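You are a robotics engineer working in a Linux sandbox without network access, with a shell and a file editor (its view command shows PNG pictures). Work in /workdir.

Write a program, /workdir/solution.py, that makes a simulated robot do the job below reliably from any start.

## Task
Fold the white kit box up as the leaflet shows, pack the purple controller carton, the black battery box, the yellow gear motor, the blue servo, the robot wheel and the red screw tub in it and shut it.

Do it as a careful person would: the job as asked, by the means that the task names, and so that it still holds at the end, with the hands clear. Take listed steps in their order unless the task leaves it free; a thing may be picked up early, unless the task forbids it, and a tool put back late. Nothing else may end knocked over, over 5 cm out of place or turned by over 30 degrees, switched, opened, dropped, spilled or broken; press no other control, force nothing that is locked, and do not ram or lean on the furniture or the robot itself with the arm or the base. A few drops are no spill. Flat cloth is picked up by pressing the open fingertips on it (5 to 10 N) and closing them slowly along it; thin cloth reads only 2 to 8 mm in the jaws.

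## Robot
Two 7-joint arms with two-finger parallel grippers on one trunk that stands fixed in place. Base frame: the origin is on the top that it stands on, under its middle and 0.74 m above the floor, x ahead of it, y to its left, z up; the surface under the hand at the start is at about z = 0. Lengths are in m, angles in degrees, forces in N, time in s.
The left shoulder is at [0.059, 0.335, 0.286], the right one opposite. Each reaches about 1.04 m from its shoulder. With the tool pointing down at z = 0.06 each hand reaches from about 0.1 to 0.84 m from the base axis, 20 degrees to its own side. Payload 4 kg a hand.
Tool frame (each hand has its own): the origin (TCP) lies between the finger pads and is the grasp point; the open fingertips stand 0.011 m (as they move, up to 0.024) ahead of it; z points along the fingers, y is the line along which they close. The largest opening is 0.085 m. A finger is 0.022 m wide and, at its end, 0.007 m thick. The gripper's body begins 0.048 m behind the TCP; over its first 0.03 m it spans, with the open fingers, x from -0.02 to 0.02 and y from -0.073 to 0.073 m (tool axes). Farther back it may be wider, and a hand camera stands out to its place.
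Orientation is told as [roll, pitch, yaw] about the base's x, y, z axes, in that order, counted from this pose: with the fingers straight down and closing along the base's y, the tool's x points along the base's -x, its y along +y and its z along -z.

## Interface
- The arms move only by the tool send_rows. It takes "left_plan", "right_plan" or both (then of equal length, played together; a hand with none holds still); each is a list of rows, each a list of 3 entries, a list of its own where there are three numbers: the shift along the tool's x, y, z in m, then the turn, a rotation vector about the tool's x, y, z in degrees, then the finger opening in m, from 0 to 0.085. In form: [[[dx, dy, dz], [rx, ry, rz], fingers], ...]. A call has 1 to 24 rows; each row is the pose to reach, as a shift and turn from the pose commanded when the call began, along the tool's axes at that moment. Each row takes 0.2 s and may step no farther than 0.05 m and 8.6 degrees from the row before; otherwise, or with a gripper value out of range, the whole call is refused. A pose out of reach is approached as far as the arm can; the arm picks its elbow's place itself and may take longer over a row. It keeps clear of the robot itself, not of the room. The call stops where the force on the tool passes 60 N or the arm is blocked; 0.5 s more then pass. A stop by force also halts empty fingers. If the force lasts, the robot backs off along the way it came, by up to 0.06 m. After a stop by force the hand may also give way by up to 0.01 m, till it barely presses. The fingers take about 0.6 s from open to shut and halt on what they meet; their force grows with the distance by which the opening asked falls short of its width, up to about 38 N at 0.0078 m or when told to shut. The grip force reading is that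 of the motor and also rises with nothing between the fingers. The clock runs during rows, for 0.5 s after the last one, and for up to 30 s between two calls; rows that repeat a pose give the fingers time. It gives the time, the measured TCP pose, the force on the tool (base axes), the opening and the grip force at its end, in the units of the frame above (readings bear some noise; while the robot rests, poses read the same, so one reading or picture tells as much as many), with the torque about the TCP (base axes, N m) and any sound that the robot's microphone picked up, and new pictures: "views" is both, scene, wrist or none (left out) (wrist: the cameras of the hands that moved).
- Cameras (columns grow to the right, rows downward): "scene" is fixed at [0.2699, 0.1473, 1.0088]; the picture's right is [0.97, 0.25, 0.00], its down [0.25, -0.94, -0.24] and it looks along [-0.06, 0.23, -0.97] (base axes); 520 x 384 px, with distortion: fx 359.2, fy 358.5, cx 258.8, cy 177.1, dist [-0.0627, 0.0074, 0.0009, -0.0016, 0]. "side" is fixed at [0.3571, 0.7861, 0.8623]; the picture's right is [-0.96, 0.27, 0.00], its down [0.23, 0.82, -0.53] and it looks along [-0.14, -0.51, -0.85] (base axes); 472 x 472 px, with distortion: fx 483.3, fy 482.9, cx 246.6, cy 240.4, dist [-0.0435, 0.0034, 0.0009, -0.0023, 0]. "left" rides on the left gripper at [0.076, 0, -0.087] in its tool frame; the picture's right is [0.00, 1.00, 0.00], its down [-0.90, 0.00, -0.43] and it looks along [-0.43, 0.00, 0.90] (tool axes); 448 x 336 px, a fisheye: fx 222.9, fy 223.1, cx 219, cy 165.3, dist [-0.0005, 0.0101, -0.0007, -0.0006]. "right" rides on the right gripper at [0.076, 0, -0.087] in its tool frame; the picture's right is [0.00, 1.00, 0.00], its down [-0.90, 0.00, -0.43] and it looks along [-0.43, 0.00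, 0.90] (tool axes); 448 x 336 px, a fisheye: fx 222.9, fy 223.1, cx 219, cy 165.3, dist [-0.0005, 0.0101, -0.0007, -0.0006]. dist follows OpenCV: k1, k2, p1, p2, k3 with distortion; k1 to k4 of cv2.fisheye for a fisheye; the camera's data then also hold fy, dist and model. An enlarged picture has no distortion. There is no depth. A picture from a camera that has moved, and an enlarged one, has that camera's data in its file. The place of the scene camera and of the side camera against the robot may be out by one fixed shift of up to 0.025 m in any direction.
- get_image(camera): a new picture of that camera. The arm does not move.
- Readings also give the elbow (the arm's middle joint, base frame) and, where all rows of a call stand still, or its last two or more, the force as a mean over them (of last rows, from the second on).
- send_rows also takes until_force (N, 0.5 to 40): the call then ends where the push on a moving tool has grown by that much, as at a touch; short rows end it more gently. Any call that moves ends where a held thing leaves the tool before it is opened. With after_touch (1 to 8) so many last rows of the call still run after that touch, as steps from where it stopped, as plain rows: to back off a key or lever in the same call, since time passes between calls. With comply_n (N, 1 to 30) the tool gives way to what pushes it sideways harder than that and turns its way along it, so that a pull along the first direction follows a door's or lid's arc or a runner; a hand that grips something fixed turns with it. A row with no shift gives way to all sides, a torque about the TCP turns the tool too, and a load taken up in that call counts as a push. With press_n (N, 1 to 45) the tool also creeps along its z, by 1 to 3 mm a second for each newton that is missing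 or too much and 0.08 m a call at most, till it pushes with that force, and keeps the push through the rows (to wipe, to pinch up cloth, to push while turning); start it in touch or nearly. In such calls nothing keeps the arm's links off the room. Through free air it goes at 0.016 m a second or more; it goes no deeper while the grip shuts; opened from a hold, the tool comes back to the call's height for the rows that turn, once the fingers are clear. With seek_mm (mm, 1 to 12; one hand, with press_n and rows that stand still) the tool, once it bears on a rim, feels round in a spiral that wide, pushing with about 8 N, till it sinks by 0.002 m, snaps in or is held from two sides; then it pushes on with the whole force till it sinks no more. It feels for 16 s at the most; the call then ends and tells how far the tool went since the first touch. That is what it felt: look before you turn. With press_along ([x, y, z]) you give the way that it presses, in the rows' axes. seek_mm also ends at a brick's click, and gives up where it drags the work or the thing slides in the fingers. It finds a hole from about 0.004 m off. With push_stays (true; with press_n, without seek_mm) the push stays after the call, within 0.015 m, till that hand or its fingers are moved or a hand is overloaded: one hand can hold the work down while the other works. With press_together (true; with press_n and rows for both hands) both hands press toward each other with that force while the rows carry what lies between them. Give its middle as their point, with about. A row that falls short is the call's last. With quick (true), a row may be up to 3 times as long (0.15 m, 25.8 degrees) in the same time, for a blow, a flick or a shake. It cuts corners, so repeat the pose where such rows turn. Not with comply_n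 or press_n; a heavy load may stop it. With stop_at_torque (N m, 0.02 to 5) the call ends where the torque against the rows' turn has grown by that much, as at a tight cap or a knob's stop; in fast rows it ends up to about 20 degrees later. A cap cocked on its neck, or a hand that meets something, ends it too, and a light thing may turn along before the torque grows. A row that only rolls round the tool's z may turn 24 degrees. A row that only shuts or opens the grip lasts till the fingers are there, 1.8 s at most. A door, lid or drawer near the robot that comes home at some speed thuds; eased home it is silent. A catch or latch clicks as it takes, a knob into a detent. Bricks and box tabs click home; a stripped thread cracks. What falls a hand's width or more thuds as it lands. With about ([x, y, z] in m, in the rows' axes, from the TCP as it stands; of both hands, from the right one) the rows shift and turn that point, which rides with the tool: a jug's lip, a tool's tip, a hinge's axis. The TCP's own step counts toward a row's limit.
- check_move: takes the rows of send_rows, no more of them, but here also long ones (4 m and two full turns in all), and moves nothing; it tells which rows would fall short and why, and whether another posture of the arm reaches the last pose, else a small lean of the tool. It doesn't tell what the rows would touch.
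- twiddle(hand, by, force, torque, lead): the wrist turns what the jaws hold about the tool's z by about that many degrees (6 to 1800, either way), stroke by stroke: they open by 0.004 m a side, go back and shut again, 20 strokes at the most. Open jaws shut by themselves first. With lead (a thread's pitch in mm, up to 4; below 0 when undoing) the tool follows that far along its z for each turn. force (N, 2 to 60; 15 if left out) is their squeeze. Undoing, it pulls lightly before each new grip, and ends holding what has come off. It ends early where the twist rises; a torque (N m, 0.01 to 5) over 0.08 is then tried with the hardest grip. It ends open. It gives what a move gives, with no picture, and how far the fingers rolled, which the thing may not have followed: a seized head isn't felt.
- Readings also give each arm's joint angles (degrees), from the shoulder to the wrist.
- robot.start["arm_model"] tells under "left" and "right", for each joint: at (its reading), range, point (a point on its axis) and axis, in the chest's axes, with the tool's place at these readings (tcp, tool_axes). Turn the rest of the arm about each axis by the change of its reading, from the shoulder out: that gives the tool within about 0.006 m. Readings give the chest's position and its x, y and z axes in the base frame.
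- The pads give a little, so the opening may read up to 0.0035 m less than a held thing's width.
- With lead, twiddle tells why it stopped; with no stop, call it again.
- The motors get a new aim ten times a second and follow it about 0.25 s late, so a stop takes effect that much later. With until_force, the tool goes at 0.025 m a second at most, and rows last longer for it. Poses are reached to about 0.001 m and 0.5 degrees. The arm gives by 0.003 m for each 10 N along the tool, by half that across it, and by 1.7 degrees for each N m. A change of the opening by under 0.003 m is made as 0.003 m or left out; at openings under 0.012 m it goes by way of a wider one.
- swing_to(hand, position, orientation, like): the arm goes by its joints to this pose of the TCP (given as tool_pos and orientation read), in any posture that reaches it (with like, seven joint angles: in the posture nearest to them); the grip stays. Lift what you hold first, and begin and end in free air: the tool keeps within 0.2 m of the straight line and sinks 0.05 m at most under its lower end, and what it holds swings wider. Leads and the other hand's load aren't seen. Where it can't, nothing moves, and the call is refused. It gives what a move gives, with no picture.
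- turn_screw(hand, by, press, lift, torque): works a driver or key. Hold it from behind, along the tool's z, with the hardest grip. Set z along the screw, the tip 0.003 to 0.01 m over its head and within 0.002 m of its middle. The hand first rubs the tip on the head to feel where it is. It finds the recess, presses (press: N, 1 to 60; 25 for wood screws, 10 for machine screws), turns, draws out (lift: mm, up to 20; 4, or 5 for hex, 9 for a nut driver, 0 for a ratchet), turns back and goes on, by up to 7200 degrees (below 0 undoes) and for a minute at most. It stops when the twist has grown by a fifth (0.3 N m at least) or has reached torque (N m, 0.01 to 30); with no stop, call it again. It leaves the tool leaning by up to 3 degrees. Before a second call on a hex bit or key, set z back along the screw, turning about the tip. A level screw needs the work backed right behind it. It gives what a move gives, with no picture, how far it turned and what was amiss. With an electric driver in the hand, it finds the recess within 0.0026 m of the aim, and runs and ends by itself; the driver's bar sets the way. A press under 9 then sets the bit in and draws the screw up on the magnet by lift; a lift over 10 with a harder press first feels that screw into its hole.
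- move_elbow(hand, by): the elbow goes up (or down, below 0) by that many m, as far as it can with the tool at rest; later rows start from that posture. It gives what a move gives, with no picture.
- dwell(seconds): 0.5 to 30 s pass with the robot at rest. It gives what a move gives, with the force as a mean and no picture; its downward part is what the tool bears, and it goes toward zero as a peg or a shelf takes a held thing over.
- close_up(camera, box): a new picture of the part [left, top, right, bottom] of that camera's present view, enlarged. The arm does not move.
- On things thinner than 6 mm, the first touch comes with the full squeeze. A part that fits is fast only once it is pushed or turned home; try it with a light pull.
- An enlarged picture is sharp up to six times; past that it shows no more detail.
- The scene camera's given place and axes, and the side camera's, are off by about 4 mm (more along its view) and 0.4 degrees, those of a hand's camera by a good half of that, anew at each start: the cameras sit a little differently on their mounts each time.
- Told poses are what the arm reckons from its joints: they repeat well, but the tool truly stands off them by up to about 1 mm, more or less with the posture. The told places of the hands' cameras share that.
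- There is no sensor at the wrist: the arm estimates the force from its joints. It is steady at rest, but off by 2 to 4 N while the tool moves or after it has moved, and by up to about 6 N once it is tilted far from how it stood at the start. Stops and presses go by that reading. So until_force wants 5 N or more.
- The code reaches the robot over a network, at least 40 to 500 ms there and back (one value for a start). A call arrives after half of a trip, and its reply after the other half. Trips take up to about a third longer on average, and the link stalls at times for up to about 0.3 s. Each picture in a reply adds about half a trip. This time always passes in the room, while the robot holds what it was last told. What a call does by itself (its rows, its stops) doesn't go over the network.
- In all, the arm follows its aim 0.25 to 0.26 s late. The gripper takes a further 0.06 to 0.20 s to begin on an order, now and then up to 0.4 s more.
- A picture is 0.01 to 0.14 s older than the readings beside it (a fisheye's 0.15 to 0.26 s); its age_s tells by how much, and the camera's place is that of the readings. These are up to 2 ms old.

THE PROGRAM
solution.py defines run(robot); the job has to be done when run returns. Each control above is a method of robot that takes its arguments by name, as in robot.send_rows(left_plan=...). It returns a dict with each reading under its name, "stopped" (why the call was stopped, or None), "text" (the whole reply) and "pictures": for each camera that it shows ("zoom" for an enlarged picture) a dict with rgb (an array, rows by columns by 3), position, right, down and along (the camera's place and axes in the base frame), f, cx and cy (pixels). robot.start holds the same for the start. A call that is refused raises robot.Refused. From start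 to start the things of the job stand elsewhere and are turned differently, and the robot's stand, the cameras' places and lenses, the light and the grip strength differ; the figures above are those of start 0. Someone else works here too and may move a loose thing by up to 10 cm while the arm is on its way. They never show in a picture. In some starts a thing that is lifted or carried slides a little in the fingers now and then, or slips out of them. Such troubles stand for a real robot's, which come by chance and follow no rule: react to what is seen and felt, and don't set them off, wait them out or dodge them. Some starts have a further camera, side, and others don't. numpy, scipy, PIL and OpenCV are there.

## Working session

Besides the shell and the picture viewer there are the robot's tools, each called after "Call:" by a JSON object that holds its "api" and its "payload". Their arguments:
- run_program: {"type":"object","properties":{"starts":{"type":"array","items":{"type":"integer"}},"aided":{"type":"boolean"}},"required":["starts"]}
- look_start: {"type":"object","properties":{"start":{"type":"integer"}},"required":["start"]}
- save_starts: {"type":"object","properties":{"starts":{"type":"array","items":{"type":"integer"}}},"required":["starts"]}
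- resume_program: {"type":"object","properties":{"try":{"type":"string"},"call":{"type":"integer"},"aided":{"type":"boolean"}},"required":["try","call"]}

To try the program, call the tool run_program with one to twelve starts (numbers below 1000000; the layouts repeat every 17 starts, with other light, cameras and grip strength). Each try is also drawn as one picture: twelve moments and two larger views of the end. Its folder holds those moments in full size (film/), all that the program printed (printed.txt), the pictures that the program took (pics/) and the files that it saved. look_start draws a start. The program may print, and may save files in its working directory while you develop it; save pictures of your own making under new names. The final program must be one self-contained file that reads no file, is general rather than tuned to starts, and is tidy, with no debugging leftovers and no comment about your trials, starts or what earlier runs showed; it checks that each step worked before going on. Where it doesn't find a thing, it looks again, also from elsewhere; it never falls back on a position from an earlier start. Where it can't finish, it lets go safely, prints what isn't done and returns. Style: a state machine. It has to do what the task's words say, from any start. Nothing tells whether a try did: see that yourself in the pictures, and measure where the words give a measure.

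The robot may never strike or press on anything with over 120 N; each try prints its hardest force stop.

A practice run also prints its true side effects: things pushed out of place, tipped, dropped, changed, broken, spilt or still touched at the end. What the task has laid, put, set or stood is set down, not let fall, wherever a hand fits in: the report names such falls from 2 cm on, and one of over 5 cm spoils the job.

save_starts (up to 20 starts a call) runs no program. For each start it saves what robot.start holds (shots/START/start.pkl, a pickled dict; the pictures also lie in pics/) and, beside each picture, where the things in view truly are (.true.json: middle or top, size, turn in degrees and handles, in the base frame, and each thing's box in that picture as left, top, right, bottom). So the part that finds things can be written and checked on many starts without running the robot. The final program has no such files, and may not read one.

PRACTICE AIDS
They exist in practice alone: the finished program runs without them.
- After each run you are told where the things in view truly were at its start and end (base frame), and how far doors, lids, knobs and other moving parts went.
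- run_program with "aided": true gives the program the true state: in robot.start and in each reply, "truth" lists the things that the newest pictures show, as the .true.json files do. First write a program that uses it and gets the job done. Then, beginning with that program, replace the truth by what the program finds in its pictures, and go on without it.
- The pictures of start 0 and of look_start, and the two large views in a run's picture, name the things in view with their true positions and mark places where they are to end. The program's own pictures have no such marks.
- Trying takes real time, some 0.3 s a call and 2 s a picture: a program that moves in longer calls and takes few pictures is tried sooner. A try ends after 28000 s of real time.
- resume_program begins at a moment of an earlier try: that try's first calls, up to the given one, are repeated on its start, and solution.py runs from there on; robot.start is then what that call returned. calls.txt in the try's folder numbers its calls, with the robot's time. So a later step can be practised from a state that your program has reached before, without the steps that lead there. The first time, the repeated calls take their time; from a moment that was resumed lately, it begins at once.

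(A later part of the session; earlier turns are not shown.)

```bash
cd /workdir && cat src/10_geometry.py src/20_planner.py
```

```text
import collections
import copy
import itertools
import re

import cv2
import numpy as np
from scipy import ndimage, optimize, sparse, spatial
from scipy.spatial.transform import Rotation

# ---------------------------------------------------------------- geometry

X, Y, Z = np.eye(3)
TOOL_DOWN = np.diag([-1.0, 1.0, -1.0])
HANDS = ("left", "right")
OTHER = {"left": "right", "right": "left"}


class Trouble(Exception):
    """A step did not work out."""


def vec(*values):
    return np.array(values, float)


def unit(v):
    return v / np.maximum(np.linalg.norm(v, axis=-1, keepdims=True), 1e-12)


def dot(a, b):
    return np.sum(a * b, -1)


def turn(axis, degrees):
    return Rotation.from_rotvec(unit(np.asarray(axis, float)) * np.radians(degrees)).as_matrix()


def wrap(degrees, period=360.0):
    return (degrees + period / 2) % period - period / 2


def polar(radius, degrees):
    return radius * np.cos(np.radians(degrees)), radius * np.sin(np.radians(degrees))


class Frame:
    """A rigid placement: origin and axes (columns) in the parent's frame."""

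    def __init__(self, origin=(0, 0, 0), axes=np.eye(3)):
        self.origin, self.axes = np.array(origin, float), np.array(axes, float)

    @classmethod
    def on_table(cls, x, y, yaw):
        return cls((x, y, 0), turn(Z, yaw))

    @property
    def yaw(self):
        return np.degrees(np.arctan2(self.axes[1, 0], self.axes[0, 0]))

    def __call__(self, points):
        return np.asarray(points, float) @ self.axes.T + self.origin

    def local(self, points):
        return (np.asarray(points, float) - self.origin) @ self.axes

    def __matmul__(self, other):
        return Frame(self(other.origin), self.axes @ other.axes)

    def moved(self, dx, dy, dyaw=0.0):
        return self @ Frame.on_table(dx, dy, dyaw)


class Block:
    """An obstacle: a box between two corners of a frame."""

    def __init__(self, frame, low, high):
        low, high = np.minimum(low, high), np.maximum(low, high)
        self.frame, self.half = Frame(frame((low + high) / 2), frame.axes), (high - low) / 2

    def distance(self, points):
        d = np.abs(self.frame.local(points)) - self.half
        out = np.maximum(d, 0)
        return np.sqrt(np.einsum("...i,...i", out, out)) + np.minimum(d.max(-1), 0)


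class Post:
    """An obstacle: an upright cylinder."""

    def __init__(self, x, y, radius, foot, top):
        self.x, self.y, self.radius, self.foot, self.top = x, y, radius, foot, top

    def distance(self, points):
        a = np.hypot(points[..., 0] - self.x, points[..., 1] - self.y) - self.radius
        b = np.maximum(points[..., 2] - self.top, self.foot - points[..., 2])
        return np.hypot(np.maximum(a, 0), np.maximum(b, 0)) + np.minimum(np.maximum(a, b), 0)


def clearance(obstacles, points, radii=0.0):
    """The least distance of spheres (last but one axis) from the obstacles."""
    least = np.full(points.shape[:-2], 1.0)
    for obstacle in obstacles:
        least = np.minimum(least, (obstacle.distance(points) - radii).min(-1, initial=1.0))
    return least


# ---------------------------------------------------------------- the blank
# Box frame: origin under the middle of the floor, x to the box's right, y towards the lid.

CARD = 0.0016
HALF_X, HALF_Y, HEIGHT = 0.101, 0.0745, 0.054


class Panel:
    """A piece of the blank: its parent, a point of its crease, the way it lies from there, its outline (mm)."""

    def __init__(self, parent, crease, outward, outline):
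        self.parent = parent
        self.outline = np.c_[np.array(outline, float) / 1000, np.full(len(outline), CARD / 2)]
        self.outward = vec(*outward, 0)
        self.crease = vec(crease[0] / 1000, crease[1] / 1000, CARD / 2)
        self.length = ((self.outline - self.crease) @ self.outward).max()
        self.hinge = Frame(self.crease * (1, 1, 0), np.c_[self.outward, np.cross(Z, self.outward), Z])

    def bend(self, degrees):
        axes = turn(np.cross(self.outward, Z), degrees)
        return Frame(self.crease - axes @ self.crease, axes)


def mirrored(half):
    return half + [(-x, y) for x, y in reversed(half)]


def blank_panels():
    panels = {
        "floor": Panel(None, (0, 0), (1, 0), mirrored([(101, -74.8), (101, 74.3)])),
        "front wall": Panel("floor", (0, -74.8), (0, -1), mirrored([(102, -74.8), (102, -127.8)])),
        "wall top": Panel("front wall", (0, -127.8), (0, -1), mirrored([(99, -127.8), (99, -132.6)])),
        "inner wall": Panel("wall top", (0, -132.6), (0, -1), mirrored(
            [(99, -132.6), (96, -184.7), (74, -184.7), (72, -186.7), (41, -186.7), (39, -184.7)])),
        "back wall": Panel("floor", (0, 74.3), (0, 1), mirrored([(101.7, 74.3), (101.7, 127.7)])),
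        "lid": Panel("back wall", (0, 127.7), (0, 1), mirrored([(97.3, 127.7), (97.3, 269.7)])),
        "tuck flap": Panel("lid", (0, 269.7), (0, 1), mirrored([(93.3, 269.7), (81.6, 315)])),
    }
    side = [(101, -72.5), (154.2, -72.5), (154.2, 72.5), (101, 72.5)]
    ear = [(103.4, 72.2), (152.6, 72.2), (152.6, 112.8), (142.8, 132.4), (103.4, 132.4)]
    wing = [(97.3, 134.3), (107.3, 136.8), (116.8, 143.2), (125, 153), (134.2, 167.3), (143.2, 184.8),
            (143.2, 248), (97.3, 266.3)]
    for name, s in (("left", -1), ("right", 1)):
        panels[name + " side"] = Panel("floor", (s * 101, 0), (s, 0), [(s * x, y) for x, y in side])
        for end, e in (("front", -1), ("back", 1)):
            panels[f"{name} {end} ear"] = Panel(name + " side", (s * 128, e * 72.2), (0, e),
                                                [(s * x, e * y) for x, y in ear])
        panels[name + " wing"] = Panel("lid", (s * 97.3, 216.5), (s, 0), [(s * x, y) for x, y in wing])
    return panels


PANELS = blank_panels()
FLOOR_CORNERS = PANELS["floor"].outline


def panel_frames(box, folds):
    """Where each panel is, for the box's frame and its creases' angles."""
    frames = {None: box}
    for name, panel in PANELS.items():
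        frames[name] = frames[panel.parent] @ panel.bend(folds.get(name, 0.0))
    return frames


def standing_blocks(box, folds, but=(), lowest=0.01):
    """The panels that are off the table, as obstacles."""
    frames = panel_frames(box, folds)
    return [Block(frames[name], panel.outline.min(0) - CARD / 2, panel.outline.max(0) + CARD / 2)
            for name, panel in PANELS.items()
            if name not in but and frames[name](panel.outline)[:, 2].max() > lowest]


def dense_outline(outline, step):
    ends = np.roll(outline, -1, 0)
    counts = np.ceil(np.linalg.norm(ends - outline, axis=1) / step).astype(int)
    return np.concatenate([np.linspace(a, b, n, endpoint=False) for a, b, n in zip(outline, ends, counts)])


RIMS = {name: dense_outline(panel.outline, 0.02) for name, panel in PANELS.items()}


def carried_by(name, creases):
    return name is not None and (name in creases or carried_by(PANELS[name].parent, creases))


def rim_points(box, folds, moved_by=("floor",)):
    frames = panel_frames(box, folds)
    return np.concatenate([frames[name](rim) for name, rim in RIMS.items() if carried_by(name, moved_by)])


# ---------------------------------------------------------------- arms and their planning

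UPPER_ARM, FOREARM, WRIST_TO_TCP = 0.4208, 0.3143, 0.3095
ARM_FOOT = {"left": (0.06, 0.33), "right": (0.06, -0.33)}
SHOULDER_Z = 0.286
JOINT_LIMITS = np.radians([175, 126, 175, 145, 175, 117, 175])
JOINT_GIVE, TOOL_GIVE = vec(1.1, 1.2, 0.75, 0.9, 0, 0, 0) / 1000, 0.00027
FINGER_HALF_WIDTH, FINGER_THICKNESS, WIDEST = 0.011, 0.007, 0.085
FAST, EASY, SLOW, CREEP = 0.04, 0.012, 0.005, 0.003
MAST = Frame((0, 0, 0.115), turn(Y, -15.6))
POLE = [Post(0, 0, 0.047, 0, 0.085), Block(MAST, vec(-0.019, -0.019, 0), vec(0.019, 0.022, 1.0)),
        Block(Frame(), vec(-0.115, -0.035, 0.07), vec(0.055, 0.03, 0.115))]
ARM_BASE = {hand: [Post(x, y, 0.049, 0, 0.2), Post(x, y, 0.068, 0.2, 0.335)] for hand, (x, y) in ARM_FOOT.items()}
STAND = POLE + ARM_BASE["left"] + ARM_BASE["right"]

# The hand and wrist as spheres in the tool's frame: x, y, z, radius.
HAND_BODY = np.array([
    (0, 0, -0.088, 0.036), (0, 0, -0.12, 0.041), (0, 0, -0.155, 0.042), (0, 0, -0.195, 0.042),
    (0, 0, -0.235, 0.043), (0, 0, -0.272, 0.046), (0, 0, -WRIST_TO_TCP, 0.056), (0.082, 0, -0.095, 0.024),
    (0.062, -0.028, -0.15, 0.023), (0.062, 0.028, -0.15, 0.023), (-0.046, 0, -0.108, 0.024)])
TIPS = 4
UPPER_STEPS, FORE_STEPS = np.linspace(0.25, 1, 6), np.linspace(0.18, 0.84, 5)
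LIMB_RADII = np.r_[np.full(5, 0.052), 0.066, np.full(5, 0.048)]
HAND_RADII = np.r_[np.repeat([0.009, 0.011, 0.014, 0.019, 0.017], 2), HAND_BODY[:, 3]]
ARM_RADII = np.r_[HAND_RADII, LIMB_RADII]


def tip_ahead(width):
    """How far the fingertips stand ahead of the TCP at this opening."""
    sine = (width / 2 - 0.0057) / 0.0575
    return 0.011 + 0.0575 * (np.sqrt(1 - sine * sine) - 0.7654)


def hand_spheres(position, axes, width):
    """Centres of the hand's spheres; the first TIPS of them are the fingertips."""
    width = np.asarray(width, float)
    half, tip, opening = width / 2, tip_ahead(width), width / WIDEST
    finger = [(half + 0.002, tip - 0.009), (half + 0.004, tip - 0.024), (half + 0.013, tip - 0.042),
              (half * 0.6 + 0.024, tip - 0.062), (0.049 + 0.007 * opening, -0.064 - 0.02 * opening)]
    local = np.stack([np.stack([0 * y, s * y, z], -1) for y, z in finger for s in (-1, 1)], -2)
    body = np.broadcast_to(HAND_BODY[:, :3], width.shape + (len(HAND_BODY), 3))
    return np.concatenate([local, body], -2) @ np.swapaxes(axes, -1, -2) + position[..., None, :]


def limb_spheres(shoulder, elbow, wrist):
    upper = shoulder + UPPER_STEPS[:, None] * (elbow - shoulder)[..., None, :]
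    fore = elbow[..., None, :] + FORE_STEPS[:, None] * (wrist - elbow)[..., None, :]
    return np.concatenate([upper, fore], -2)


def gap_between(spheres, others, other_radii):
    """The least distance of each arm posture (spheres) from a cloud of other spheres."""
    a, b = spheres.reshape(-1, 3).astype(np.float32), others.reshape(-1, 3).astype(np.float32)
    squares = (a * a).sum(1)[:, None] + (b * b).sum(1) - 2 * a @ b.T
    reach = np.resize(other_radii, len(b)).astype(np.float32)
    nearest = (np.sqrt(np.maximum(squares, 0)) - reach).min(1)
    return (nearest.reshape(spheres.shape[:-1]) - ARM_RADII).min(-1)


def signed_angle(a, b, axis):
    return np.arctan2(dot(np.cross(a, b), axis), dot(a, b))


class Arm:
    """Kinematics of one arm."""

    def __init__(self, hand, start):
        model, chest = start["arm_model"][hand], np.array(start["chest position"])
        self.hand, self.shoulder = hand, vec(*ARM_FOOT[hand], SHOULDER_Z)
        self.zero, self.points = np.radians(model["at"]), np.array(model["point"]) + chest
        self.pivots, self.tcp = unit(np.array(model["axis"])), np.array(model["tcp"]) + chest
        self.tool = Rotation.from_matrix(np.array(model["tool_axes"]).T).as_matrix()
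        twist = -np.sign(self.pivots[0, 2])
        self.signs = vec(twist, 1, twist, 1, twist, 1, twist)

    def forward(self, joints):
        """TCP, tool axes and each joint's point and axis for rows of joint angles."""
        count = len(joints)
        axes, shift, points, pivots = np.tile(np.eye(3), (count, 1, 1)), np.zeros((count, 3)), [], []
        for point, pivot, angles in zip(self.points, self.pivots, (joints - self.zero).T):
            points.append(axes @ point + shift)
            pivots.append(axes @ pivot)
            axes = axes @ Rotation.from_rotvec(angles[:, None] * pivot).as_matrix()
            shift = points[-1] - axes @ point
        return axes @ self.tcp + shift, axes @ self.tool, np.stack(points, 1), np.stack(pivots, 1)

    def give(self, joints):
        """How far the tool yields for each newton (3 by 3) in this posture."""
        tcp, _, points, pivots = (a[0] for a in self.forward(joints[None]))
        levers = np.cross(pivots, tcp - points).T
        return (levers * JOINT_GIVE) @ levers.T + TOOL_GIVE * np.eye(3)

    def spheres(self, joints, width):
        position, axes, points, _ = self.forward(joints)
        return np.concatenate([hand_spheres(position, axes, np.full(len(joints), width)),
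                               limb_spheres(self.shoulder, points[:, 3], points[:, 5])], -2)

    def inverse(self, position, axes, swivel):
        """Near joint angles, the limbs' spheres and the room left in the joints (as a length)."""
        wrist = position - axes[..., 2] * WRIST_TO_TCP
        span = np.linalg.norm(wrist - self.shoulder, axis=-1, keepdims=True)
        line, reach = unit(wrist - self.shoulder), np.clip(span, 0.15, UPPER_ARM + FOREARM - 1e-3)
        side = unit(np.cross(Z, line))
        out = np.cos(swivel)[..., None] * np.cross(line, side) + np.sin(swivel)[..., None] * side
        along = (UPPER_ARM ** 2 - FOREARM ** 2 + reach ** 2) / (2 * reach)
        elbow = self.shoulder + along * line + np.sqrt(np.maximum(UPPER_ARM ** 2 - along ** 2, 0)) * out
        upper, fore, tool = unit(elbow - self.shoulder), unit(wrist - elbow), axes[..., 2]
        pivot4 = unit(np.cross(upper, fore))
        pivot2, pivot6 = unit(np.cross(Z, upper)), unit(np.cross(fore, tool))
        pivot2 = pivot2 * np.where(dot(pivot2, pivot4) < -0.3, -1, 1)[..., None]
        pivot6 = pivot6 * np.where(dot(pivot6, pivot4) < -0.3, -1, 1)[..., None]
        joints = self.signs * np.stack([
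            np.arctan2(pivot2[..., 0], pivot2[..., 1]), signed_angle(Z, upper, pivot2),
            signed_angle(pivot2, pivot4, upper), signed_angle(upper, fore, pivot4),
            signed_angle(pivot4, pivot6, fore), signed_angle(fore, tool, pivot6),
            signed_angle(pivot6, -axes[..., 1], tool)], -1)
        room = ((JOINT_LIMITS - np.abs(joints)) * (0.1, 0.1, 0.1, 0.2, 0.1, 0.15, 0.09)).min(-1)
        room = np.minimum(room, UPPER_ARM + FOREARM - 0.008 - span[..., 0])
        room = np.minimum(room, 0.1 * np.abs(joints[..., 5]))
        return joints, limb_spheres(self.shoulder, elbow, wrist), room

    def refine(self, joints, position, axes):
        """The joint angles next to these that reach the pose exactly."""
        for _ in range(8):
            tcp, tool, points, pivots = (a[0] for a in self.forward(joints[None]))
            error = np.r_[position - tcp, 0.3 * Rotation.from_matrix(axes @ tool.T).as_rotvec()]
            jacobian = np.r_[np.cross(pivots, tcp - points).T, 0.3 * pivots.T]
            joints = joints + jacobian.T @ np.linalg.solve(jacobian @ jacobian.T + 2e-4 * np.eye(6), error)
        return joints


class Stroke:
    """A way for the fingertips: rows of x, y, z, opening, pace (m a row) and, where it bears down, the force;
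    the tool's axes for all rows or for each."""

    def __init__(self, rows, axes, price=0.0, **note):
        self.rows = np.array([(*row, 0.0)[:6] for row in rows], float)
        self.axes, self.price, self.note = np.broadcast_to(axes, (len(rows), 3, 3)), price, note

    def placed(self, frame):
        return Stroke(np.c_[frame(self.rows[:, :3]), self.rows[:, 3:]], frame.axes @ self.axes, self.price, **self.note)

    @property
    def positions(self):
        return self.rows[:, :3] - tip_ahead(self.rows[:, 3:4]) * self.axes[:, :, 2]

    def poses(self, first=0, last=None):
        return [Pose(p, axes, *row[3:]) for p, axes, row in zip(self.positions, self.axes, self.rows)][first:last]

    def key_rows(self, apart=0.03):
        """The rows that stand for the whole way."""
        marks, keys = self.rows[:, :4], {0, len(self.rows) - 1}
        while True:
            distance = np.linalg.norm(marks[:, None] - marks[sorted(keys)], axis=-1).min(1)
            if distance.max() < apart:
                return sorted(keys)
            keys.add(int(distance.argmax()))


Pose = collections.namedtuple("Pose", "position axes width pace load", defaults=[FAST, 0.0])


class Options:
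    """Strokes of one kind in the frame of the work, stacked for trying them all at once."""

    def __init__(self, strokes):
        keys = strokes[0].key_rows()
        self.strokes = strokes
        self.positions = np.array([stroke.positions[keys] for stroke in strokes])
        self.axes = np.array([stroke.axes[keys] for stroke in strokes])
        self.prices = np.array([stroke.price for stroke in strokes])
        self.spheres = hand_spheres(self.positions, self.axes, [stroke.rows[keys, 3] for stroke in strokes])
        self.room = (self.spheres[..., TIPS + 2:, 2] - HAND_RADII[TIPS + 2:]).min((1, 2)) + 0.012

    def avoiding(self, obstacles, first_sphere=0, allowance=0.016):
        """Take obstacles into account that keep their place in the frame of the work."""
        gap = clearance(obstacles, self.spheres[..., first_sphere:, :], HAND_RADII[first_sphere:])
        self.room = np.minimum(self.room, gap.min(1) + allowance)
        return self

    def thinned(self, count):
        """A few of the options that differ most from each other."""
        good = np.flatnonzero(self.room > LEAST_ROOM)
        marks = self.spheres[good, -1][:, [0, 16, 17]].reshape(len(good), 9)
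        chosen, distance = [], 1.0 - self.prices[good]
        while len(chosen) < min(count, len(good)):
            chosen.append(np.argmax(distance - 4 * self.prices[good]))
            distance = np.minimum(distance, np.linalg.norm(marks - marks[chosen[-1]], axis=1))
        few, index = copy.copy(self), good[chosen]
        few.strokes = [self.strokes[i] for i in index]
        for name in ("positions", "axes", "prices", "spheres", "room"):
            setattr(few, name, getattr(self, name)[index])
        return few

    def carried(self, frames):
        """The options in the base frame, with their last pose taken along through frames and lifted off there."""
        moving = copy.copy(self)
        parts = [(frames[0], slice(None))] + [(frame, slice(-1, None)) for frame in frames[1:]] + [(frames[-1], slice(1))]
        moving.positions = np.concatenate([frame(self.positions[:, part]) for frame, part in parts], 1)
        moving.axes = np.concatenate([frame.axes @ self.axes[:, part] for frame, part in parts], 1)
        moving.spheres = np.concatenate([frame(self.spheres[:, part]) for frame, part in parts], 1)
        return moving


class Choice:
    """A stroke (in the frame of the work) as one arm can follow it."""

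    def __init__(self, hand, stroke, joints, spheres, room, price):
        self.hand, self.stroke, self.joints, self.spheres = hand, stroke, joints, spheres
        self.room, self.price = room, price


ENOUGH_ROOM, LEAST_ROOM = 0.03, 0.008
SWIVELS = np.radians([0, -18, 18, -38, 38])


def merit(room, price):
    return np.minimum(room, ENOUGH_ROOM) - price


class Planner:
    """Chooses hands, leans and elbows that keep clear of the room and of each other."""

    def __init__(self, start):
        self.arms = {hand: Arm(hand, start) for hand in HANDS}
        self.things = {}
        self.random = np.random.default_rng(0)

    def without(self, *names):
        """The same planner, blind to things that are to be touched."""
        other = copy.copy(self)
        other.things = {name: thing for name, thing in self.things.items() if name not in names}
        return other

    @property
    def room(self):
        return list(self.things.values())

    def survey(self, hand, options, frame, joints_now=None):
        """All that one arm can do of the options: index, joints, spheres, room and price, the best first."""
        index = np.flatnonzero(options.room > LEAST_ROOM)
        hands = frame(options.spheres[index])
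        room = np.minimum(options.room[index], clearance(self.room + STAND, hands, HAND_RADII).min(1, initial=1))
        keep = room > LEAST_ROOM
        count = len(SWIVELS)
        index, hands, room = (np.repeat(a[keep], count, 0) for a in (index, hands, room))
        swivel = np.tile(SWIVELS, len(index) // count)
        joints, limbs, slack = self.arms[hand].inverse(
            frame(options.positions[index]), frame.axes @ options.axes[index], swivel[:, None])
        jumps = np.abs(np.diff(joints, axis=1)).max((1, 2), initial=0)
        room = np.minimum(room, np.minimum(slack.min(1, initial=1), 0.1 * (1.0 - jumps)))
        keep = room > LEAST_ROOM
        index, hands, room, swivel, joints, limbs = (a[keep] for a in (index, hands, room, swivel, joints, limbs))
        room = np.minimum(room, clearance(self.room + POLE + ARM_BASE[OTHER[hand]], limbs, LIMB_RADII).min(1, initial=1))
        price = options.prices[index] + 0.004 * np.abs(swivel)
        if joints_now is not None:
            price = price + 0.002 * np.abs(joints[:, 0] - joints_now[hand]).max(-1, initial=0)
        order = np.argsort(-merit(room, price))
        order = order[room[order] > LEAST_ROOM]
        return index[order], joints[order], np.concatenate([hands, limbs], -2)[order], room[order], price[order]

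    @staticmethod
    def pick(hand, options, survey, i):
        index, joints, spheres, room, price = survey
        return Choice(hand, options.strokes[index[i]], joints[i], spheres[i], room[i], price[i])

    def alone(self, options, frame, joints_now=None, hands=HANDS):
        """The best way for a single hand, or None."""
        surveys = {hand: self.survey(hand, options, frame, joints_now) for hand in hands}
        found = [self.pick(hand, options, s, 0) for hand, s in surveys.items() if len(s[0])]
        return max(found, key=lambda c: merit(c.room, c.price), default=None)

    def together(self, work, hold, frame, joints_now=None, tries=10):
        """The best working and holding hand for a step: (merit, worker, holder), or None."""
        best = None
        for hand in HANDS:
            workers = self.survey(hand, work, frame, joints_now)
            if not len(workers[0]):
                continue
            holders = self.survey(OTHER[hand], hold, frame, joints_now)
            if not len(holders[0]):
                continue
            holders = tuple(a[self.spread(holders[2][:, -1], 25 * tries, 0.02)] for a in holders)
            for i in self.spread(workers[2][:, -1], tries, 0.07):
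                if best and merit(workers[3][i], workers[4][i]) < best[0]:
                    break
                room = np.minimum(np.minimum(holders[3], workers[3][i]),
                                  gap_between(holders[2][:, -1], workers[2][i], ARM_RADII) - 0.008)
                price = holders[4] + workers[4][i]
                merits = np.where(room > LEAST_ROOM, merit(room, price), -1)
                j = np.argmax(merits)
                if merits[j] > (best[0] if best else -1):
                    best = (merits[j], self.pick(hand, work, workers, i), self.pick(OTHER[hand], hold, holders, j))
        return best

    @staticmethod
    def spread(spheres, most, apart):
        """The first postures of a list that differ clearly in fingertip, wrist, camera or elbow."""
        marks = spheres[:, [0, 16, 17, len(HAND_RADII) + 5]] * np.array([1, 1, 0.6, 0.5])[:, None]
        free, chosen = np.ones(len(marks), bool), []
        while free.any() and len(chosen) < most:
            chosen.append(np.argmax(free))
            free &= np.linalg.norm(marks - marks[chosen[-1]], axis=-1).max(-1) > apart
        return np.array(chosen)

    def gaps(self, hand, joints, width, obstacles, other):
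        spheres = self.arms[hand].spheres(joints, width)
        gap = np.minimum(clearance(self.room + POLE + ARM_BASE[OTHER[hand]] + obstacles, spheres, ARM_RADII),
                         gap_between(spheres, other, ARM_RADII) - 0.008)
        gap = np.minimum(gap, clearance(ARM_BASE[hand], spheres[:, :len(HAND_RADII)], HAND_RADII))
        return np.minimum(gap, (spheres[..., 2] - ARM_RADII).min(-1) - 0.02), spheres[:, 0]

    def rests(self, hand, joints_now, obstacles, keep_off=None):
        """Raised postures that are out of the way, the handiest first."""
        now = joints_now[hand]
        joints = np.radians([(j1, j2, 0, j4, 0, min(180 - j2 - j4, 100), 0) for j1 in range(-160, 161, 16)
                             for j2, j4 in ((-15, 100), (5, 85), (20, 70))]) + now * np.eye(7)[6]
        other = self.arms[OTHER[hand]].spheres(joints_now[OTHER[hand]][None], WIDEST)
        other = other if keep_off is None else np.r_[other, keep_off]
        gap = self.gaps(hand, joints, WIDEST, obstacles, other)[0]
        order = np.argsort(np.abs(joints - now).max(1) - 6 * np.minimum(gap, 0.14))
        return [joints[i] for i in order if gap[i] > 0.04][::2]

    def route(self, hand, start, goal, width, obstacles, other, effort):
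        """Postures to swing through from start to goal, or None."""
        arm = self.arms[hand]

        def clear(a, b):
            steps = np.linspace(0, 1, int(np.abs(b - a).max() / 0.05) + 3)[:, None]
            gap, tips = self.gaps(hand, a + steps * (b - a), width, obstacles, other)
            stray = np.linalg.norm(tips - tips[0] - steps * (tips[-1] - tips[0]), axis=1).max()
            sink = min(tips[0, 2], tips[-1, 2]) - tips[:, 2].min()
            return gap.min() > min(0.022, gap[0] - 0.003, gap[-1] - 0.003) and stray < 0.17 and sink < 0.035

        if clear(start, goal):
            return [goal]
        if self.gaps(hand, goal[None], width, [], other)[0] < 0:
            return None
        for count in (60, 200, 400)[:effort]:
            blend = self.random.uniform(-0.1, 1.1, (count, 1)) + self.random.normal(0, 0.25, (count, 7))
            nodes = start + blend * (goal - start) + self.random.normal(0, 0.3 + count / 1500, (count, 7))
            nodes[:, [1, 3]] -= 0.15
            nodes = nodes[(np.abs(nodes) < JOINT_LIMITS - 0.12).all(1) & (nodes[:, 3] > 0.3)]
            nodes = nodes[(self.gaps(hand, nodes, width, obstacles, other)[0] > 0.04)
                          & (arm.forward(nodes)[0][:, 2] < 0.62)]
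            nodes = np.r_[[start, goal], nodes]
            lengths = np.abs(nodes[:, None] - nodes).max(-1) + 0.3
            known = set()
            for _ in range(6 * count):
                chain = shortest_chain(lengths)
                if chain is None:
                    break
                for a, b in zip(chain, chain[1:]):
                    if (a, b) not in known and not clear(nodes[a], nodes[b]):
                        lengths[a, b] = lengths[b, a] = np.inf
                        break
                    known.add((a, b))
                else:
                    return list(nodes[chain[1:]])
        return None


def shortest_chain(lengths):
    """The shortest way from node 0 to node 1, or None."""
    reach, before = lengths[0].copy(), np.zeros(len(lengths), int)
    for _ in range(4):
        through = reach[:, None] + lengths
        better = through.min(0) < reach
        before, reach = np.where(better, through.argmin(0), before), np.minimum(reach, through.min(0))
    if np.isinf(reach[1]):
        return None
    chain = [1]
    while chain[-1]:
        chain.append(before[chain[-1]])
    return chain[::-1]
```

```bash
cd /workdir && cat src/30_strokes.py src/33_steps.py
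```

```text
# ---------------------------------------------------------------- strokes, in the box's frame

HOVER = 0.10
EDGE_BITE = 0.005
HOLDING_FORCE = 24
FURTHEST = {"side": 182, "wing": 182, "flap": 132}


def tool_axes(along, x_axis):
    """Tool axes with the fingers pointing along one way and the camera's side as near as may be to another."""
    along = unit(np.asarray(along, float))
    x_axis = unit(x_axis - along * (x_axis @ along))
    return np.c_[x_axis, np.cross(along, x_axis), along]


def corner_drop(axes):
    """How far the lowest corner of the shut fingertips lies under their middle."""
    return FINGER_HALF_WIDTH * abs(axes[2, 0]) + FINGER_THICKNESS * abs(axes[2, 1])


def lean_price(degrees, free=45.0):
    return 0.012 * (degrees / free) ** 2


def leaning_tools(leans, bearings=8, rolls=4):
    """Tool axes that lean from the upright by these angles, to all sides and with several rolls."""
    for lean in leans:
        for bearing in np.arange(bearings if lean else 1) * 360 / bearings:
            count = rolls if lean else 2 * rolls
            for roll in np.arange(count) * 360 / count:
                yield lean, turn(Z, bearing) @ turn(X, lean) @ turn(Z, roll) @ TOOL_DOWN


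def holds(spots, obstacles):
    """Ways to press the card down at one of these spots (x, y, price)."""
    strokes = []
    for lean, axes in leaning_tools((0, 15, 30, 45)):
        for x, y, price in spots:
            touch = vec(x, y, CARD + corner_drop(axes))
            above = touch + unit(Z - axes[:, 2]) * HOVER
            rows = [(*above, 0, FAST), (*(touch + 0.008 * Z), 0, FAST), (*touch, 0, SLOW), (*touch, 0, 0.008, HOLDING_FORCE)]
            strokes.append(Stroke(rows, axes, price + lean_price(lean, 80)))
    return Options(strokes).avoiding(obstacles)


def swept_blocks(folds, changes):
    """The standing panels before, during and after a fold."""
    blocks = standing_blocks(Frame(), folds)
    for change in changes:
        moving = [name for name in PANELS if carried_by(name, change)]
        blocks += standing_blocks(Frame(), {**folds, **change}, but=set(PANELS) - set(moving), lowest=0)
    return blocks


def edge_strokes(hinge, way, spots, leans=(0, -12, 12, -24, 24, -35, 35)):
    """The shut fingers' narrow side leads along a way (outward, up, pace) across a crease."""
    strokes = []
    for (along, price), lean, facing in itertools.product(spots, leans, (1, -1)):
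        axes = turn(X, lean) @ tool_axes(-Z, facing * X)
        rows = [(out + FINGER_HALF_WIDTH, along, up + corner_drop(axes), 0, pace) for out, up, pace in way]
        strokes.append(Stroke(rows, axes, price + lean_price(lean)).placed(hinge))
    return Options(strokes)


def peel_way(length, pivot):
    """Bear on a flat panel's edge, take it up along its arc and let it spring back."""
    clear, radius = pivot + length + 0.009, length - EDGE_BITE
    arc = [(pivot + out, up, 0.007) for out, up in (polar(radius, angle) for angle in (8, 16, 30, 45, 60))]
    return [(clear, HOVER, FAST), (clear, 0.01, FAST), (clear, -0.002, SLOW), (pivot + radius, -0.0015, SLOW),
            *arc, (clear, arc[-1][1] - 0.006, EASY), (clear, 0.01, FAST)]


def flatten_strokes(name, folds):
    """Take a flat panel up and lay it over, so that it springs back to nearly upright."""
    panel, furthest = PANELS[name], FURTHEST[name.split()[-1]]
    way, radius = peel_way(panel.length, 0), panel.length - 0.014
    way.append((panel.length - 0.002, 0.003, EASY))
    for angle in np.linspace(30, furthest, 9):
        out, up = polar(radius, angle)
        way.append((out, up + 2 * CARD * max(angle - 90, 0) / 90, 0.007))
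    way += way[-1:] * 4 + [(way[-1][0], 0.06, EASY), (way[-1][0], HOVER, FAST)]
    reach = {"wing": 0.02, "side": 0.03, "flap": 0.055}[name.split()[-1]]
    spots = [(along, 0.05 * abs(along)) for along in np.linspace(-reach, reach, 5)]
    moving = [other for other in PANELS if carried_by(other, [name])]
    flat = {**folds, **{other: 172 if other == name else -85 for other in moving}}
    return edge_strokes(panel.hinge, way, spots).avoiding(standing_blocks(Frame(), flat, but=[name]))


def curl_strokes(folds):
    """Take the inner wall up and push it on till the front wall stands and the inner wall lies over the box."""
    wall, inner = PANELS["front wall"], PANELS["inner wall"]
    way = peel_way(inner.length + 0.002, wall.length + 0.0028)
    way += [(0.11, 0.002, EASY), (0.105, 0.007, SLOW), (0.098, 0.02, SLOW), (0.085, 0.028, SLOW), (0.07, 0.033, SLOW),
            (0.05, 0.045, SLOW), (0.025, 0.062, SLOW), (-0.007, 0.068, SLOW), (-0.028, 0.06, SLOW), (-0.02, 0.125, EASY)]
    spots = [(along, 0.05 * abs(along)) for along in (0, -0.022, 0.022)]
    moving = [other for other in PANELS if carried_by(other, ["front wall"])]
    return edge_strokes(wall.hinge, way, spots).avoiding(standing_blocks(Frame(), folds, but=moving))


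def ear_strokes(side, end, folds):
    """The outer finger takes an ear round its crease, the inner one takes over and shuts it against the side.

    The push is low and rising, or the ear's tip would dig into the card under it."""
    out, ahead = (-X if side == "left" else X), (-Y if end == "front" else Y)
    corner = out * (HALF_X - CARD / 2) + ahead * 0.0722
    way = [(-0.012, 0.024, HOVER, 0.067, FAST), (-0.012, 0.024, 0.016, 0.067, 0.025), (-0.05, 0.028, 0.017, 0.06, EASY),
           (-0.072, 0.031, 0.022, 0.06, SLOW), (-0.08, 0.022, 0.026, 0.05, SLOW), (-0.078, -0.004, 0.03, 0.04, SLOW),
           (-0.05, -0.004, 0.03, 0.012, 0.008), (-0.042, 0.005, 0.031, 0.012, SLOW), (-0.038, 0.005, 0.031, 0.066, EASY),
           (-0.036, -0.033, 0.028, 0.064, 0.007), (-0.024, -0.033, 0.026, 0.03, 0.007), (-0.012, -0.033, 0.026, 0.016, CREEP),
           (-0.004, -0.033, 0.026, 0.004, CREEP), (-0.004, -0.033, 0.026, 0.004, CREEP),
           (-0.045, -0.033, 0.026, 0.044, 0.008), (-0.045, -0.033, HOVER, 0.044, 0.02)]
    strokes = []
    for lean, tilt, facing in itertools.product((0, -12, 15, 28, 40), (0, -10, 10), (1, -1)):
        axes = tool_axes(-Z - ahead * np.tan(np.radians(lean)) - out * np.tan(np.radians(tilt)), facing * ahead)
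        back = FINGER_HALF_WIDTH + max(0.0, -0.026 * np.tan(np.radians(lean)))
        rows = [(*(corner + out * (pad + width / 2) + ahead * (lead + back) + Z * up), width, pace)
                for pad, lead, up, width, pace in way]
        strokes.append(Stroke(rows, axes, lean_price(lean, 60 if lean > 0 else 25) + lean_price(tilt, 18), pause=len(rows) - 2))
    moving = [name for name in PANELS if name in (f"{side} side", f"{side} {end} ear")]
    return Options(strokes).avoiding(standing_blocks(Frame(), folds, but=moving))


def lock_strokes(folds):
    """One finger rolls the inner wall over, the jaws shut it against the front wall and draw its tabs down."""
    way = [(0.075, 0.13, 0.014, FAST), (0.075, 0.075, 0.014, FAST), (0.03, 0.08, 0.03, SLOW), (0.0, 0.08, 0.06, SLOW),
           (-0.025, 0.075, 0.075, SLOW), (-0.038, 0.056, 0.075, SLOW), (-0.038, 0.04, 0.075, SLOW),
           (-0.034, 0.022, 0.05, SLOW), (-0.022, 0.016, 0.026, SLOW), (-0.013, 0.015, 0.014, CREEP),
           *[(-0.0045, 0.015, 0.005, CREEP)] * 3, (-0.0045, 0.008, 0.005, CREEP), *[(-0.0045, 0.007, 0.005, SLOW, 15)] * 2, *[(-0.0045, 0.007, 0.005, SLOW, 30)] * 2, (-0.0045, 0.007, 0.005, SLOW),
           *[(-0.0125, 0.008, 0.02, SLOW)] * 2, (-0.0125, HOVER, 0.02, 0.02)]
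    strokes = []
    for along, lean, facing in itertools.product((0, -0.03, 0.03, -0.06, 0.06), (-42, 42), (1, -1)):
        axes = turn(X, lean) @ tool_axes(-Z, facing * Y)
        rows = [(pad + width / 2, along, up + corner_drop(axes), width, *rest) for pad, up, width, *rest in way]
        strokes.append(Stroke(rows, axes, lean_price(lean, 55) + 0.1 * abs(along)).placed(PANELS["front wall"].hinge))
    moving = [other for other in PANELS if carried_by(other, ["front wall"])]
    return Options(strokes).avoiding(standing_blocks(Frame(), folds, but=moving))


def wall_grips(folds):
    """Ways to take hold of a standing wall."""
    walls = [(name, along) for name in SIDES if folds.get(name, 0) > 60 for along in (0, -0.04, 0.04)]
    walls += [("front wall", along) for along in (0, -0.06, 0.06) if folds.get("inner wall", 0) > 80]
    strokes = []
    for (name, along), lean, facing in itertools.product(walls, (0, -18, 18, -36, 36), (1, -1)):
        out = -0.0024 if name == "front wall" else 0.0
        rows = [(out, along, HOVER, 0.036, FAST), (out, along, 0.026, 0.036, EASY), (out, along, 0.026, 0, SLOW)]
        strokes.append(Stroke(rows, turn(X, lean) @ tool_axes(-Z, facing * Y), lean_price(lean, 70) + 0.05 * abs(along),
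                              wall=name).placed(PANELS[name].hinge))
    held = {name for name, _ in walls} | {"inner wall", "wall top"}
    return Options(strokes).avoiding(standing_blocks(Frame(), folds, but=held)) if strokes else None


def on_lid(back_wall, lid, along, above=0.0):
    """The place (y, z) of a point on the lid's outer face, so far from its crease."""
    frame = panel_frames(Frame(), {"back wall": back_wall, "lid": lid})["lid"]
    return frame(PANELS["lid"].crease + vec(0, along, -CARD / 2 - above))[1:]


def raise_strokes():
    """Pinch the tuck flap and take the lid up by it; the tool turns less than the lid, the flap's crease does the rest."""
    flap, strokes = PANELS["tuck flap"], []
    way = [(0, 0, 88, 0.09, 0.06, FAST), (0, 0, 88, 0.014, 0.06, EASY), (0, 0, 88, 0.014, 0.01, SLOW), (0, 0, 88, 0.014, 0, SLOW)]
    way += [(88 * share, 0, 88 - 46 * share, 0.014, 0, 0.012) for share in np.linspace(0, 1, 7)]
    way += [(88, 0, 42, 0.014, 0, 0.012), (66, 0, 52, 0.014, 0, 0.012), (44, 0, 60, 0.014, 0, 0.012), (44, 0, 60, 0.014, 0.06, SLOW), (44, 0, 60, 0.075, 0.06, EASY)]
    frames = [panel_frames(Frame(), {"back wall": back_wall, "lid": lid, "tuck flap": tuck})["tuck flap"]
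              for back_wall, lid, tuck, *_ in way]
    for along, lean, facing in itertools.product((0, -0.035, 0.035), (0, -15, 15, -30, 30), (1, -1)):
        grip = turn(Z, lean) @ tool_axes(-Y, facing * X)
        sunk = FINGER_HALF_WIDTH * abs(grip[1, 0])
        rows = [(*frame(flap.crease + vec(along, out + sunk, 0)), width, pace)
                for frame, (*_, out, width, pace) in zip(frames, way)]
        strokes.append(Stroke(rows, [frame.axes @ grip for frame in frames], lean_price(lean) + 0.05 * abs(along)))
    return Options(strokes)


def shut_strokes(folds):
    """The shut fingers lay the lid over; they part on it, the front one bends the tuck flap in, the rear one presses.

    The way is that of the rear fingertip: its place, the opening, the tool's slant and the pace. It begins well under
    the lid's end, for a finger at the very end would push the light box along."""
    rest, behind = np.clip(folds["back wall"] + 0.7 * folds.get("lid", 0), 11, 26), vec(*polar(FINGER_THICKNESS, -30))
    way = [(on_lid(back_wall, lid, PANELS["lid"].length) - polar(0.023, 90 - slant) + behind + (0.004, 0), 0, slant, 0.008)
           for back_wall, lid, slant in ((rest - 1, 0, 38), (rest + 12, 0, 38), (42, 1, 35), (54, 3, 30))]
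    way = [((0.33, 0.14), 0, 38, FAST), (way[0][0] + (0.024, 0), 0, 38, 0.02)] + way
    way += [(on_lid(back_wall, lid, along) + behind, 0, 30, 0.008) for back_wall, lid, along in (
        (70, 7, 0.124), (86, 10, 0.124), (90, 25, 0.118), (90, 42, 0.11), (90, 63, 0.102))]
    way += [(on_lid(90, 64, 0.097), WIDEST, 34, 0.008), (on_lid(90, 66, 0.096), WIDEST, 0, 0.008),
            (on_lid(90, 67, 0.096), 0.046, -13, SLOW), (on_lid(90, 67, 0.096), 0.046, -13, SLOW),
            (on_lid(90, 78, 0.096), 0.048, -14, CREEP), (on_lid(90, 79, 0.098), 0.07, 8, SLOW),
            (on_lid(90, 90, 0.104), 0.07, 8, CREEP), (on_lid(90, 90, 0.104), 0.07, 8, SLOW, 8), ((-0.03, 0.14), 0.07, 8, EASY)]
    strokes = []
    for along, lean, facing in itertools.product((0, -0.035, 0.035), (0, -12, 12, -24, 24, -35, 35), (1, -1)):
        upright = turn(Y, lean) @ tool_axes(-Z, facing * X)
        aside, drop = along - FINGER_HALF_WIDTH * np.sign(lean) * np.cos(np.radians(lean)), corner_drop(upright)
        rows = [(aside, *(place + vec(*polar(width / 2, 180 - slant)) + polar(drop, 90 - slant)), width, *rest)
                for place, width, slant, *rest in way]
        axes = [turn(X, -slant) @ upright for _, _, slant, *_ in way]
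        strokes.append(Stroke(rows, axes, lean_price(lean) + 0.1 * abs(along), pause=8))
    return Options(strokes)


CAMERA_ON_TOOL, CLEAREST_SIGHT = vec(0.076, 0, -0.087), turn(Y, 8)


def viewpoints(target, distance, width, earlier, blockers):
    """Poses from which the hand's camera sees a place, past spheres that might hide it and unlike earlier ones."""
    strokes = []
    for lean, sight in leaning_tools((0, 20, 40), 8, 6):
        axes, camera = sight @ CLEAREST_SIGHT, target - distance * sight[:, 2]
        line = np.linspace(camera, target, 8)
        gap = (np.linalg.norm(line[:, None] - blockers[:, :3], axis=-1) - blockers[:, 3]).min()
        price = 0.004 * lean / 40 + 0.15 * max(0.09 - gap, 0)
        price += sum(0.02 * np.exp(-np.sum((axes - other) ** 2) / 2.5) for other in earlier)
        strokes.append(Stroke([(*(camera + axes @ (Z * tip_ahead(width) - CAMERA_ON_TOOL)), width, FAST)], axes, price))
    return Options(strokes)


# ---------------------------------------------------------------- the things to pack

Kind = collections.namedtuple("Kind", "length width height round slot")
KINDS = {
    "purple controller carton": Kind(0.054, 0.034, 0.018, False, (0.046, -0.027)),
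    "black battery box": Kind(0.052, 0.028, 0.017, False, (0.0015, 0.034)),
    "yellow gear motor": Kind(0.052, 0.022, 0.020, False, (0.004, -0.027)),
    "blue servo": Kind(0.042, 0.034, 0.016, False, (0.047, 0.034)),
    "robot wheel": Kind(0.042, 0.042, 0.018, True, (-0.042, -0.027)),
    "red screw tub": Kind(0.037, 0.037, 0.019, True, (-0.045, 0.034)),
}
GRIP_LEANS = (0, -15, 15, -30, 30)


ITEM_BITE, TRAY_FLOOR = 0.007, 0.004


def item_strokes(kind, leans, turns, rows):
    """Ways down to a thing that lies along x: rows of height, opening less its width, and pace."""
    strokes = []
    for lean, yaw in itertools.product(leans, turns):
        axes = turn(Z, yaw) @ turn(Y, lean) @ TOOL_DOWN
        tip = axes[:, 2] * (1, 1, 0) * 0.007 + Z * (0.003 + corner_drop(axes))
        strokes.append(Stroke([(*(tip + Z * up), kind.width + slack, pace) for up, slack, pace in rows], axes,
                              lean_price(lean), lean=lean))
    return strokes


def pick_strokes(kind, leans):
    rows = [(HOVER, 0.024, FAST), (0.03, 0.024, FAST), (0, 0.024, EASY), *[(0, -ITEM_BITE, SLOW)] * 3, (HOVER, -ITEM_BITE, 0.02)]
    turns = range(0, 360, 30 if kind.round else 180)
    return Options([stroke.placed(Frame(Z * TRAY_FLOOR)) for stroke in item_strokes(kind, leans, turns, rows)])


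def slot_of(kind):
    return Frame((*kind.slot, CARD), turn(Z, 90))


def place_strokes(kind, leans, slot):
    rows = [(HOVER, -ITEM_BITE, FAST), (0.012, -ITEM_BITE, 0.02), (0, -ITEM_BITE, CREEP), *[(0, 0.008, SLOW)] * 2,
            (HOVER, 0.008, 0.02)]
    return Options([stroke.placed(slot) for stroke in item_strokes(kind, leans, (0, 180), rows)])


# ---------------------------------------------------------------- the steps of the job

def spots_on(name, xs, ys, price=0.0):
    middle = PANELS[name].outline.mean(0)
    return [(x, y, price + 0.02 * np.hypot(x - middle[0], y - middle[1])) for x in xs for y in ys]


FLOOR_SPOTS = spots_on("floor", (-0.075, -0.03, 0.03, 0.075), (-0.05, 0, 0.05))
BACK_SPOTS = spots_on("back wall", (-0.06, 0, 0.06), (0.105,), 0.004)
LID_SPOTS = spots_on("lid", (-0.075, -0.03, 0.03, 0.075), (0.15, 0.2, 0.25))

SIDES = ("left side", "right side")
EARS = ("left front ear", "right front ear", "left back ear", "right back ear")
LID_FLAPS = ("left wing", "right wing", "tuck flap")
STAGES = (SIDES, EARS, ("front wall",), ("inner wall",), LID_FLAPS, tuple(KINDS), ("back wall",), ("lid",))


def outcomes(step):
    """The creases as a step may leave them; the last is how it should."""
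    if step in SIDES:
        ears = [step[:-4] + end for end in ("front ear", "back ear")]
        return [{step: angle, **dict.fromkeys(ears, -38 * (angle > 50))} for angle in (0, 25, 45, 60, 73, 100, 86)]
    if step in ("front wall", "inner wall"):
        angles = {"front wall": ((0, 0, 0), (2, 12, 15), (15, 25, 10), (60, 35, 15), (45, 28, 10)),
                  "inner wall": ((45, 28, 10), (48, 45, 45), (65, 55, 60), (90, 85, 95))}[step]
        return [dict(zip(("front wall", "wall top", "inner wall"), three)) for three in angles]
    if step == "lid":
        angles = ((22, 0, 60), (42, 15, 60), (45, 42, 60), (68, 50, 60), (85, 68, 62), (88, 80, 75), (89, 91, 88))
        return [dict(zip(("back wall", "lid", "tuck flap"), three)) for three in angles]
    angles = {"ear": (-40, -20, 0, 25, 50, 115, 88), "wing": (0, 25, 50, 70, 105, 90), "flap": (0, 25, 40, 85, 65),
              "wall": (0, 35, 48, 22)}.get(step.split()[-1])
    return [{step: angle} for angle in angles] if angles else [{}]


HALF_SHUT = [{"back wall": back_wall, "lid": lid}
             for back_wall, lid in ((20, 0), (50, 3), (70, 5), (65, 25), (72, 45), (80, 35), (88, 25))]


def made(step, folds):
    """Whether the creases show that a step has worked."""
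    if step == "inner wall":
        return folds["front wall"] > 78 and folds["wall top"] + folds["inner wall"] > 150
    if step == "lid":
        return folds["back wall"] > 80 and folds["back wall"] + folds["lid"] > 174
    return folds[step] > {"front wall": 30, "back wall": 12, "tuck flap": 48}.get(step, 62 if step in EARS else 79)


class Step:
    """What a step asks for: the options of the working and the holding hand, and the room that the card sweeps."""

    def __init__(self, name, folds):
        self.name, words, spots, slide = name, name.split(), FLOOR_SPOTS, 0.0
        if name in KINDS:
            self.work, spots, changes = place_strokes(KINDS[name], GRIP_LEANS, slot_of(KINDS[name])), None, [{"floor": 0}]
        elif name in EARS:
            self.work, spots = ear_strokes(*words[:2], folds), FLOOR_SPOTS + BACK_SPOTS
            changes = [{name: angle} for angle in (-45, 0, 45, 90, 135, 175)]
        elif name == "front wall":
            self.work = curl_strokes(folds)
            changes = [{"front wall": angle, "wall top": 50, "inner wall": 20} for angle in (0, 45, 90)]
        elif name == "inner wall":
            self.work = lock_strokes(folds)
            changes = [{"front wall": 90, "wall top": angle, "inner wall": angle} for angle in (20, 45, 65, 90)]
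        elif name in ("back wall", "lid"):
            self.work, spots, slide = raise_strokes() if name == "back wall" else shut_strokes(folds), None, 0.016
            changes = [{"floor": 0, "back wall": angle, "lid": 5} for angle in (12, 30, 50, 70, 90)]
        else:
            self.work, spots = flatten_strokes(name, folds), FLOOR_SPOTS if name in SIDES else LID_SPOTS
            changes = [{name: angle} for angle in (20, 55, 90, 135, 172)]
            if name in SIDES:
                changes += [outcomes(name)[-1], {name: 165, words[0] + " front ear": -80, words[0] + " back ear": -80}]
        self.hold = spots and holds(spots, swept_blocks(folds, changes))
        self.sweep = np.concatenate([rim_points(Frame(), {**folds, **change}, moved_by=change) for change in changes])
        self.sweep = np.r_[self.sweep, self.sweep - slide * Y] if slide else self.sweep
        self.backing = PANELS[name if name in SIDES + LID_FLAPS + ("front wall",) else "floor"].outline
        self.rough = self.work.thinned(16), self.hold and self.hold.thinned(110)
```

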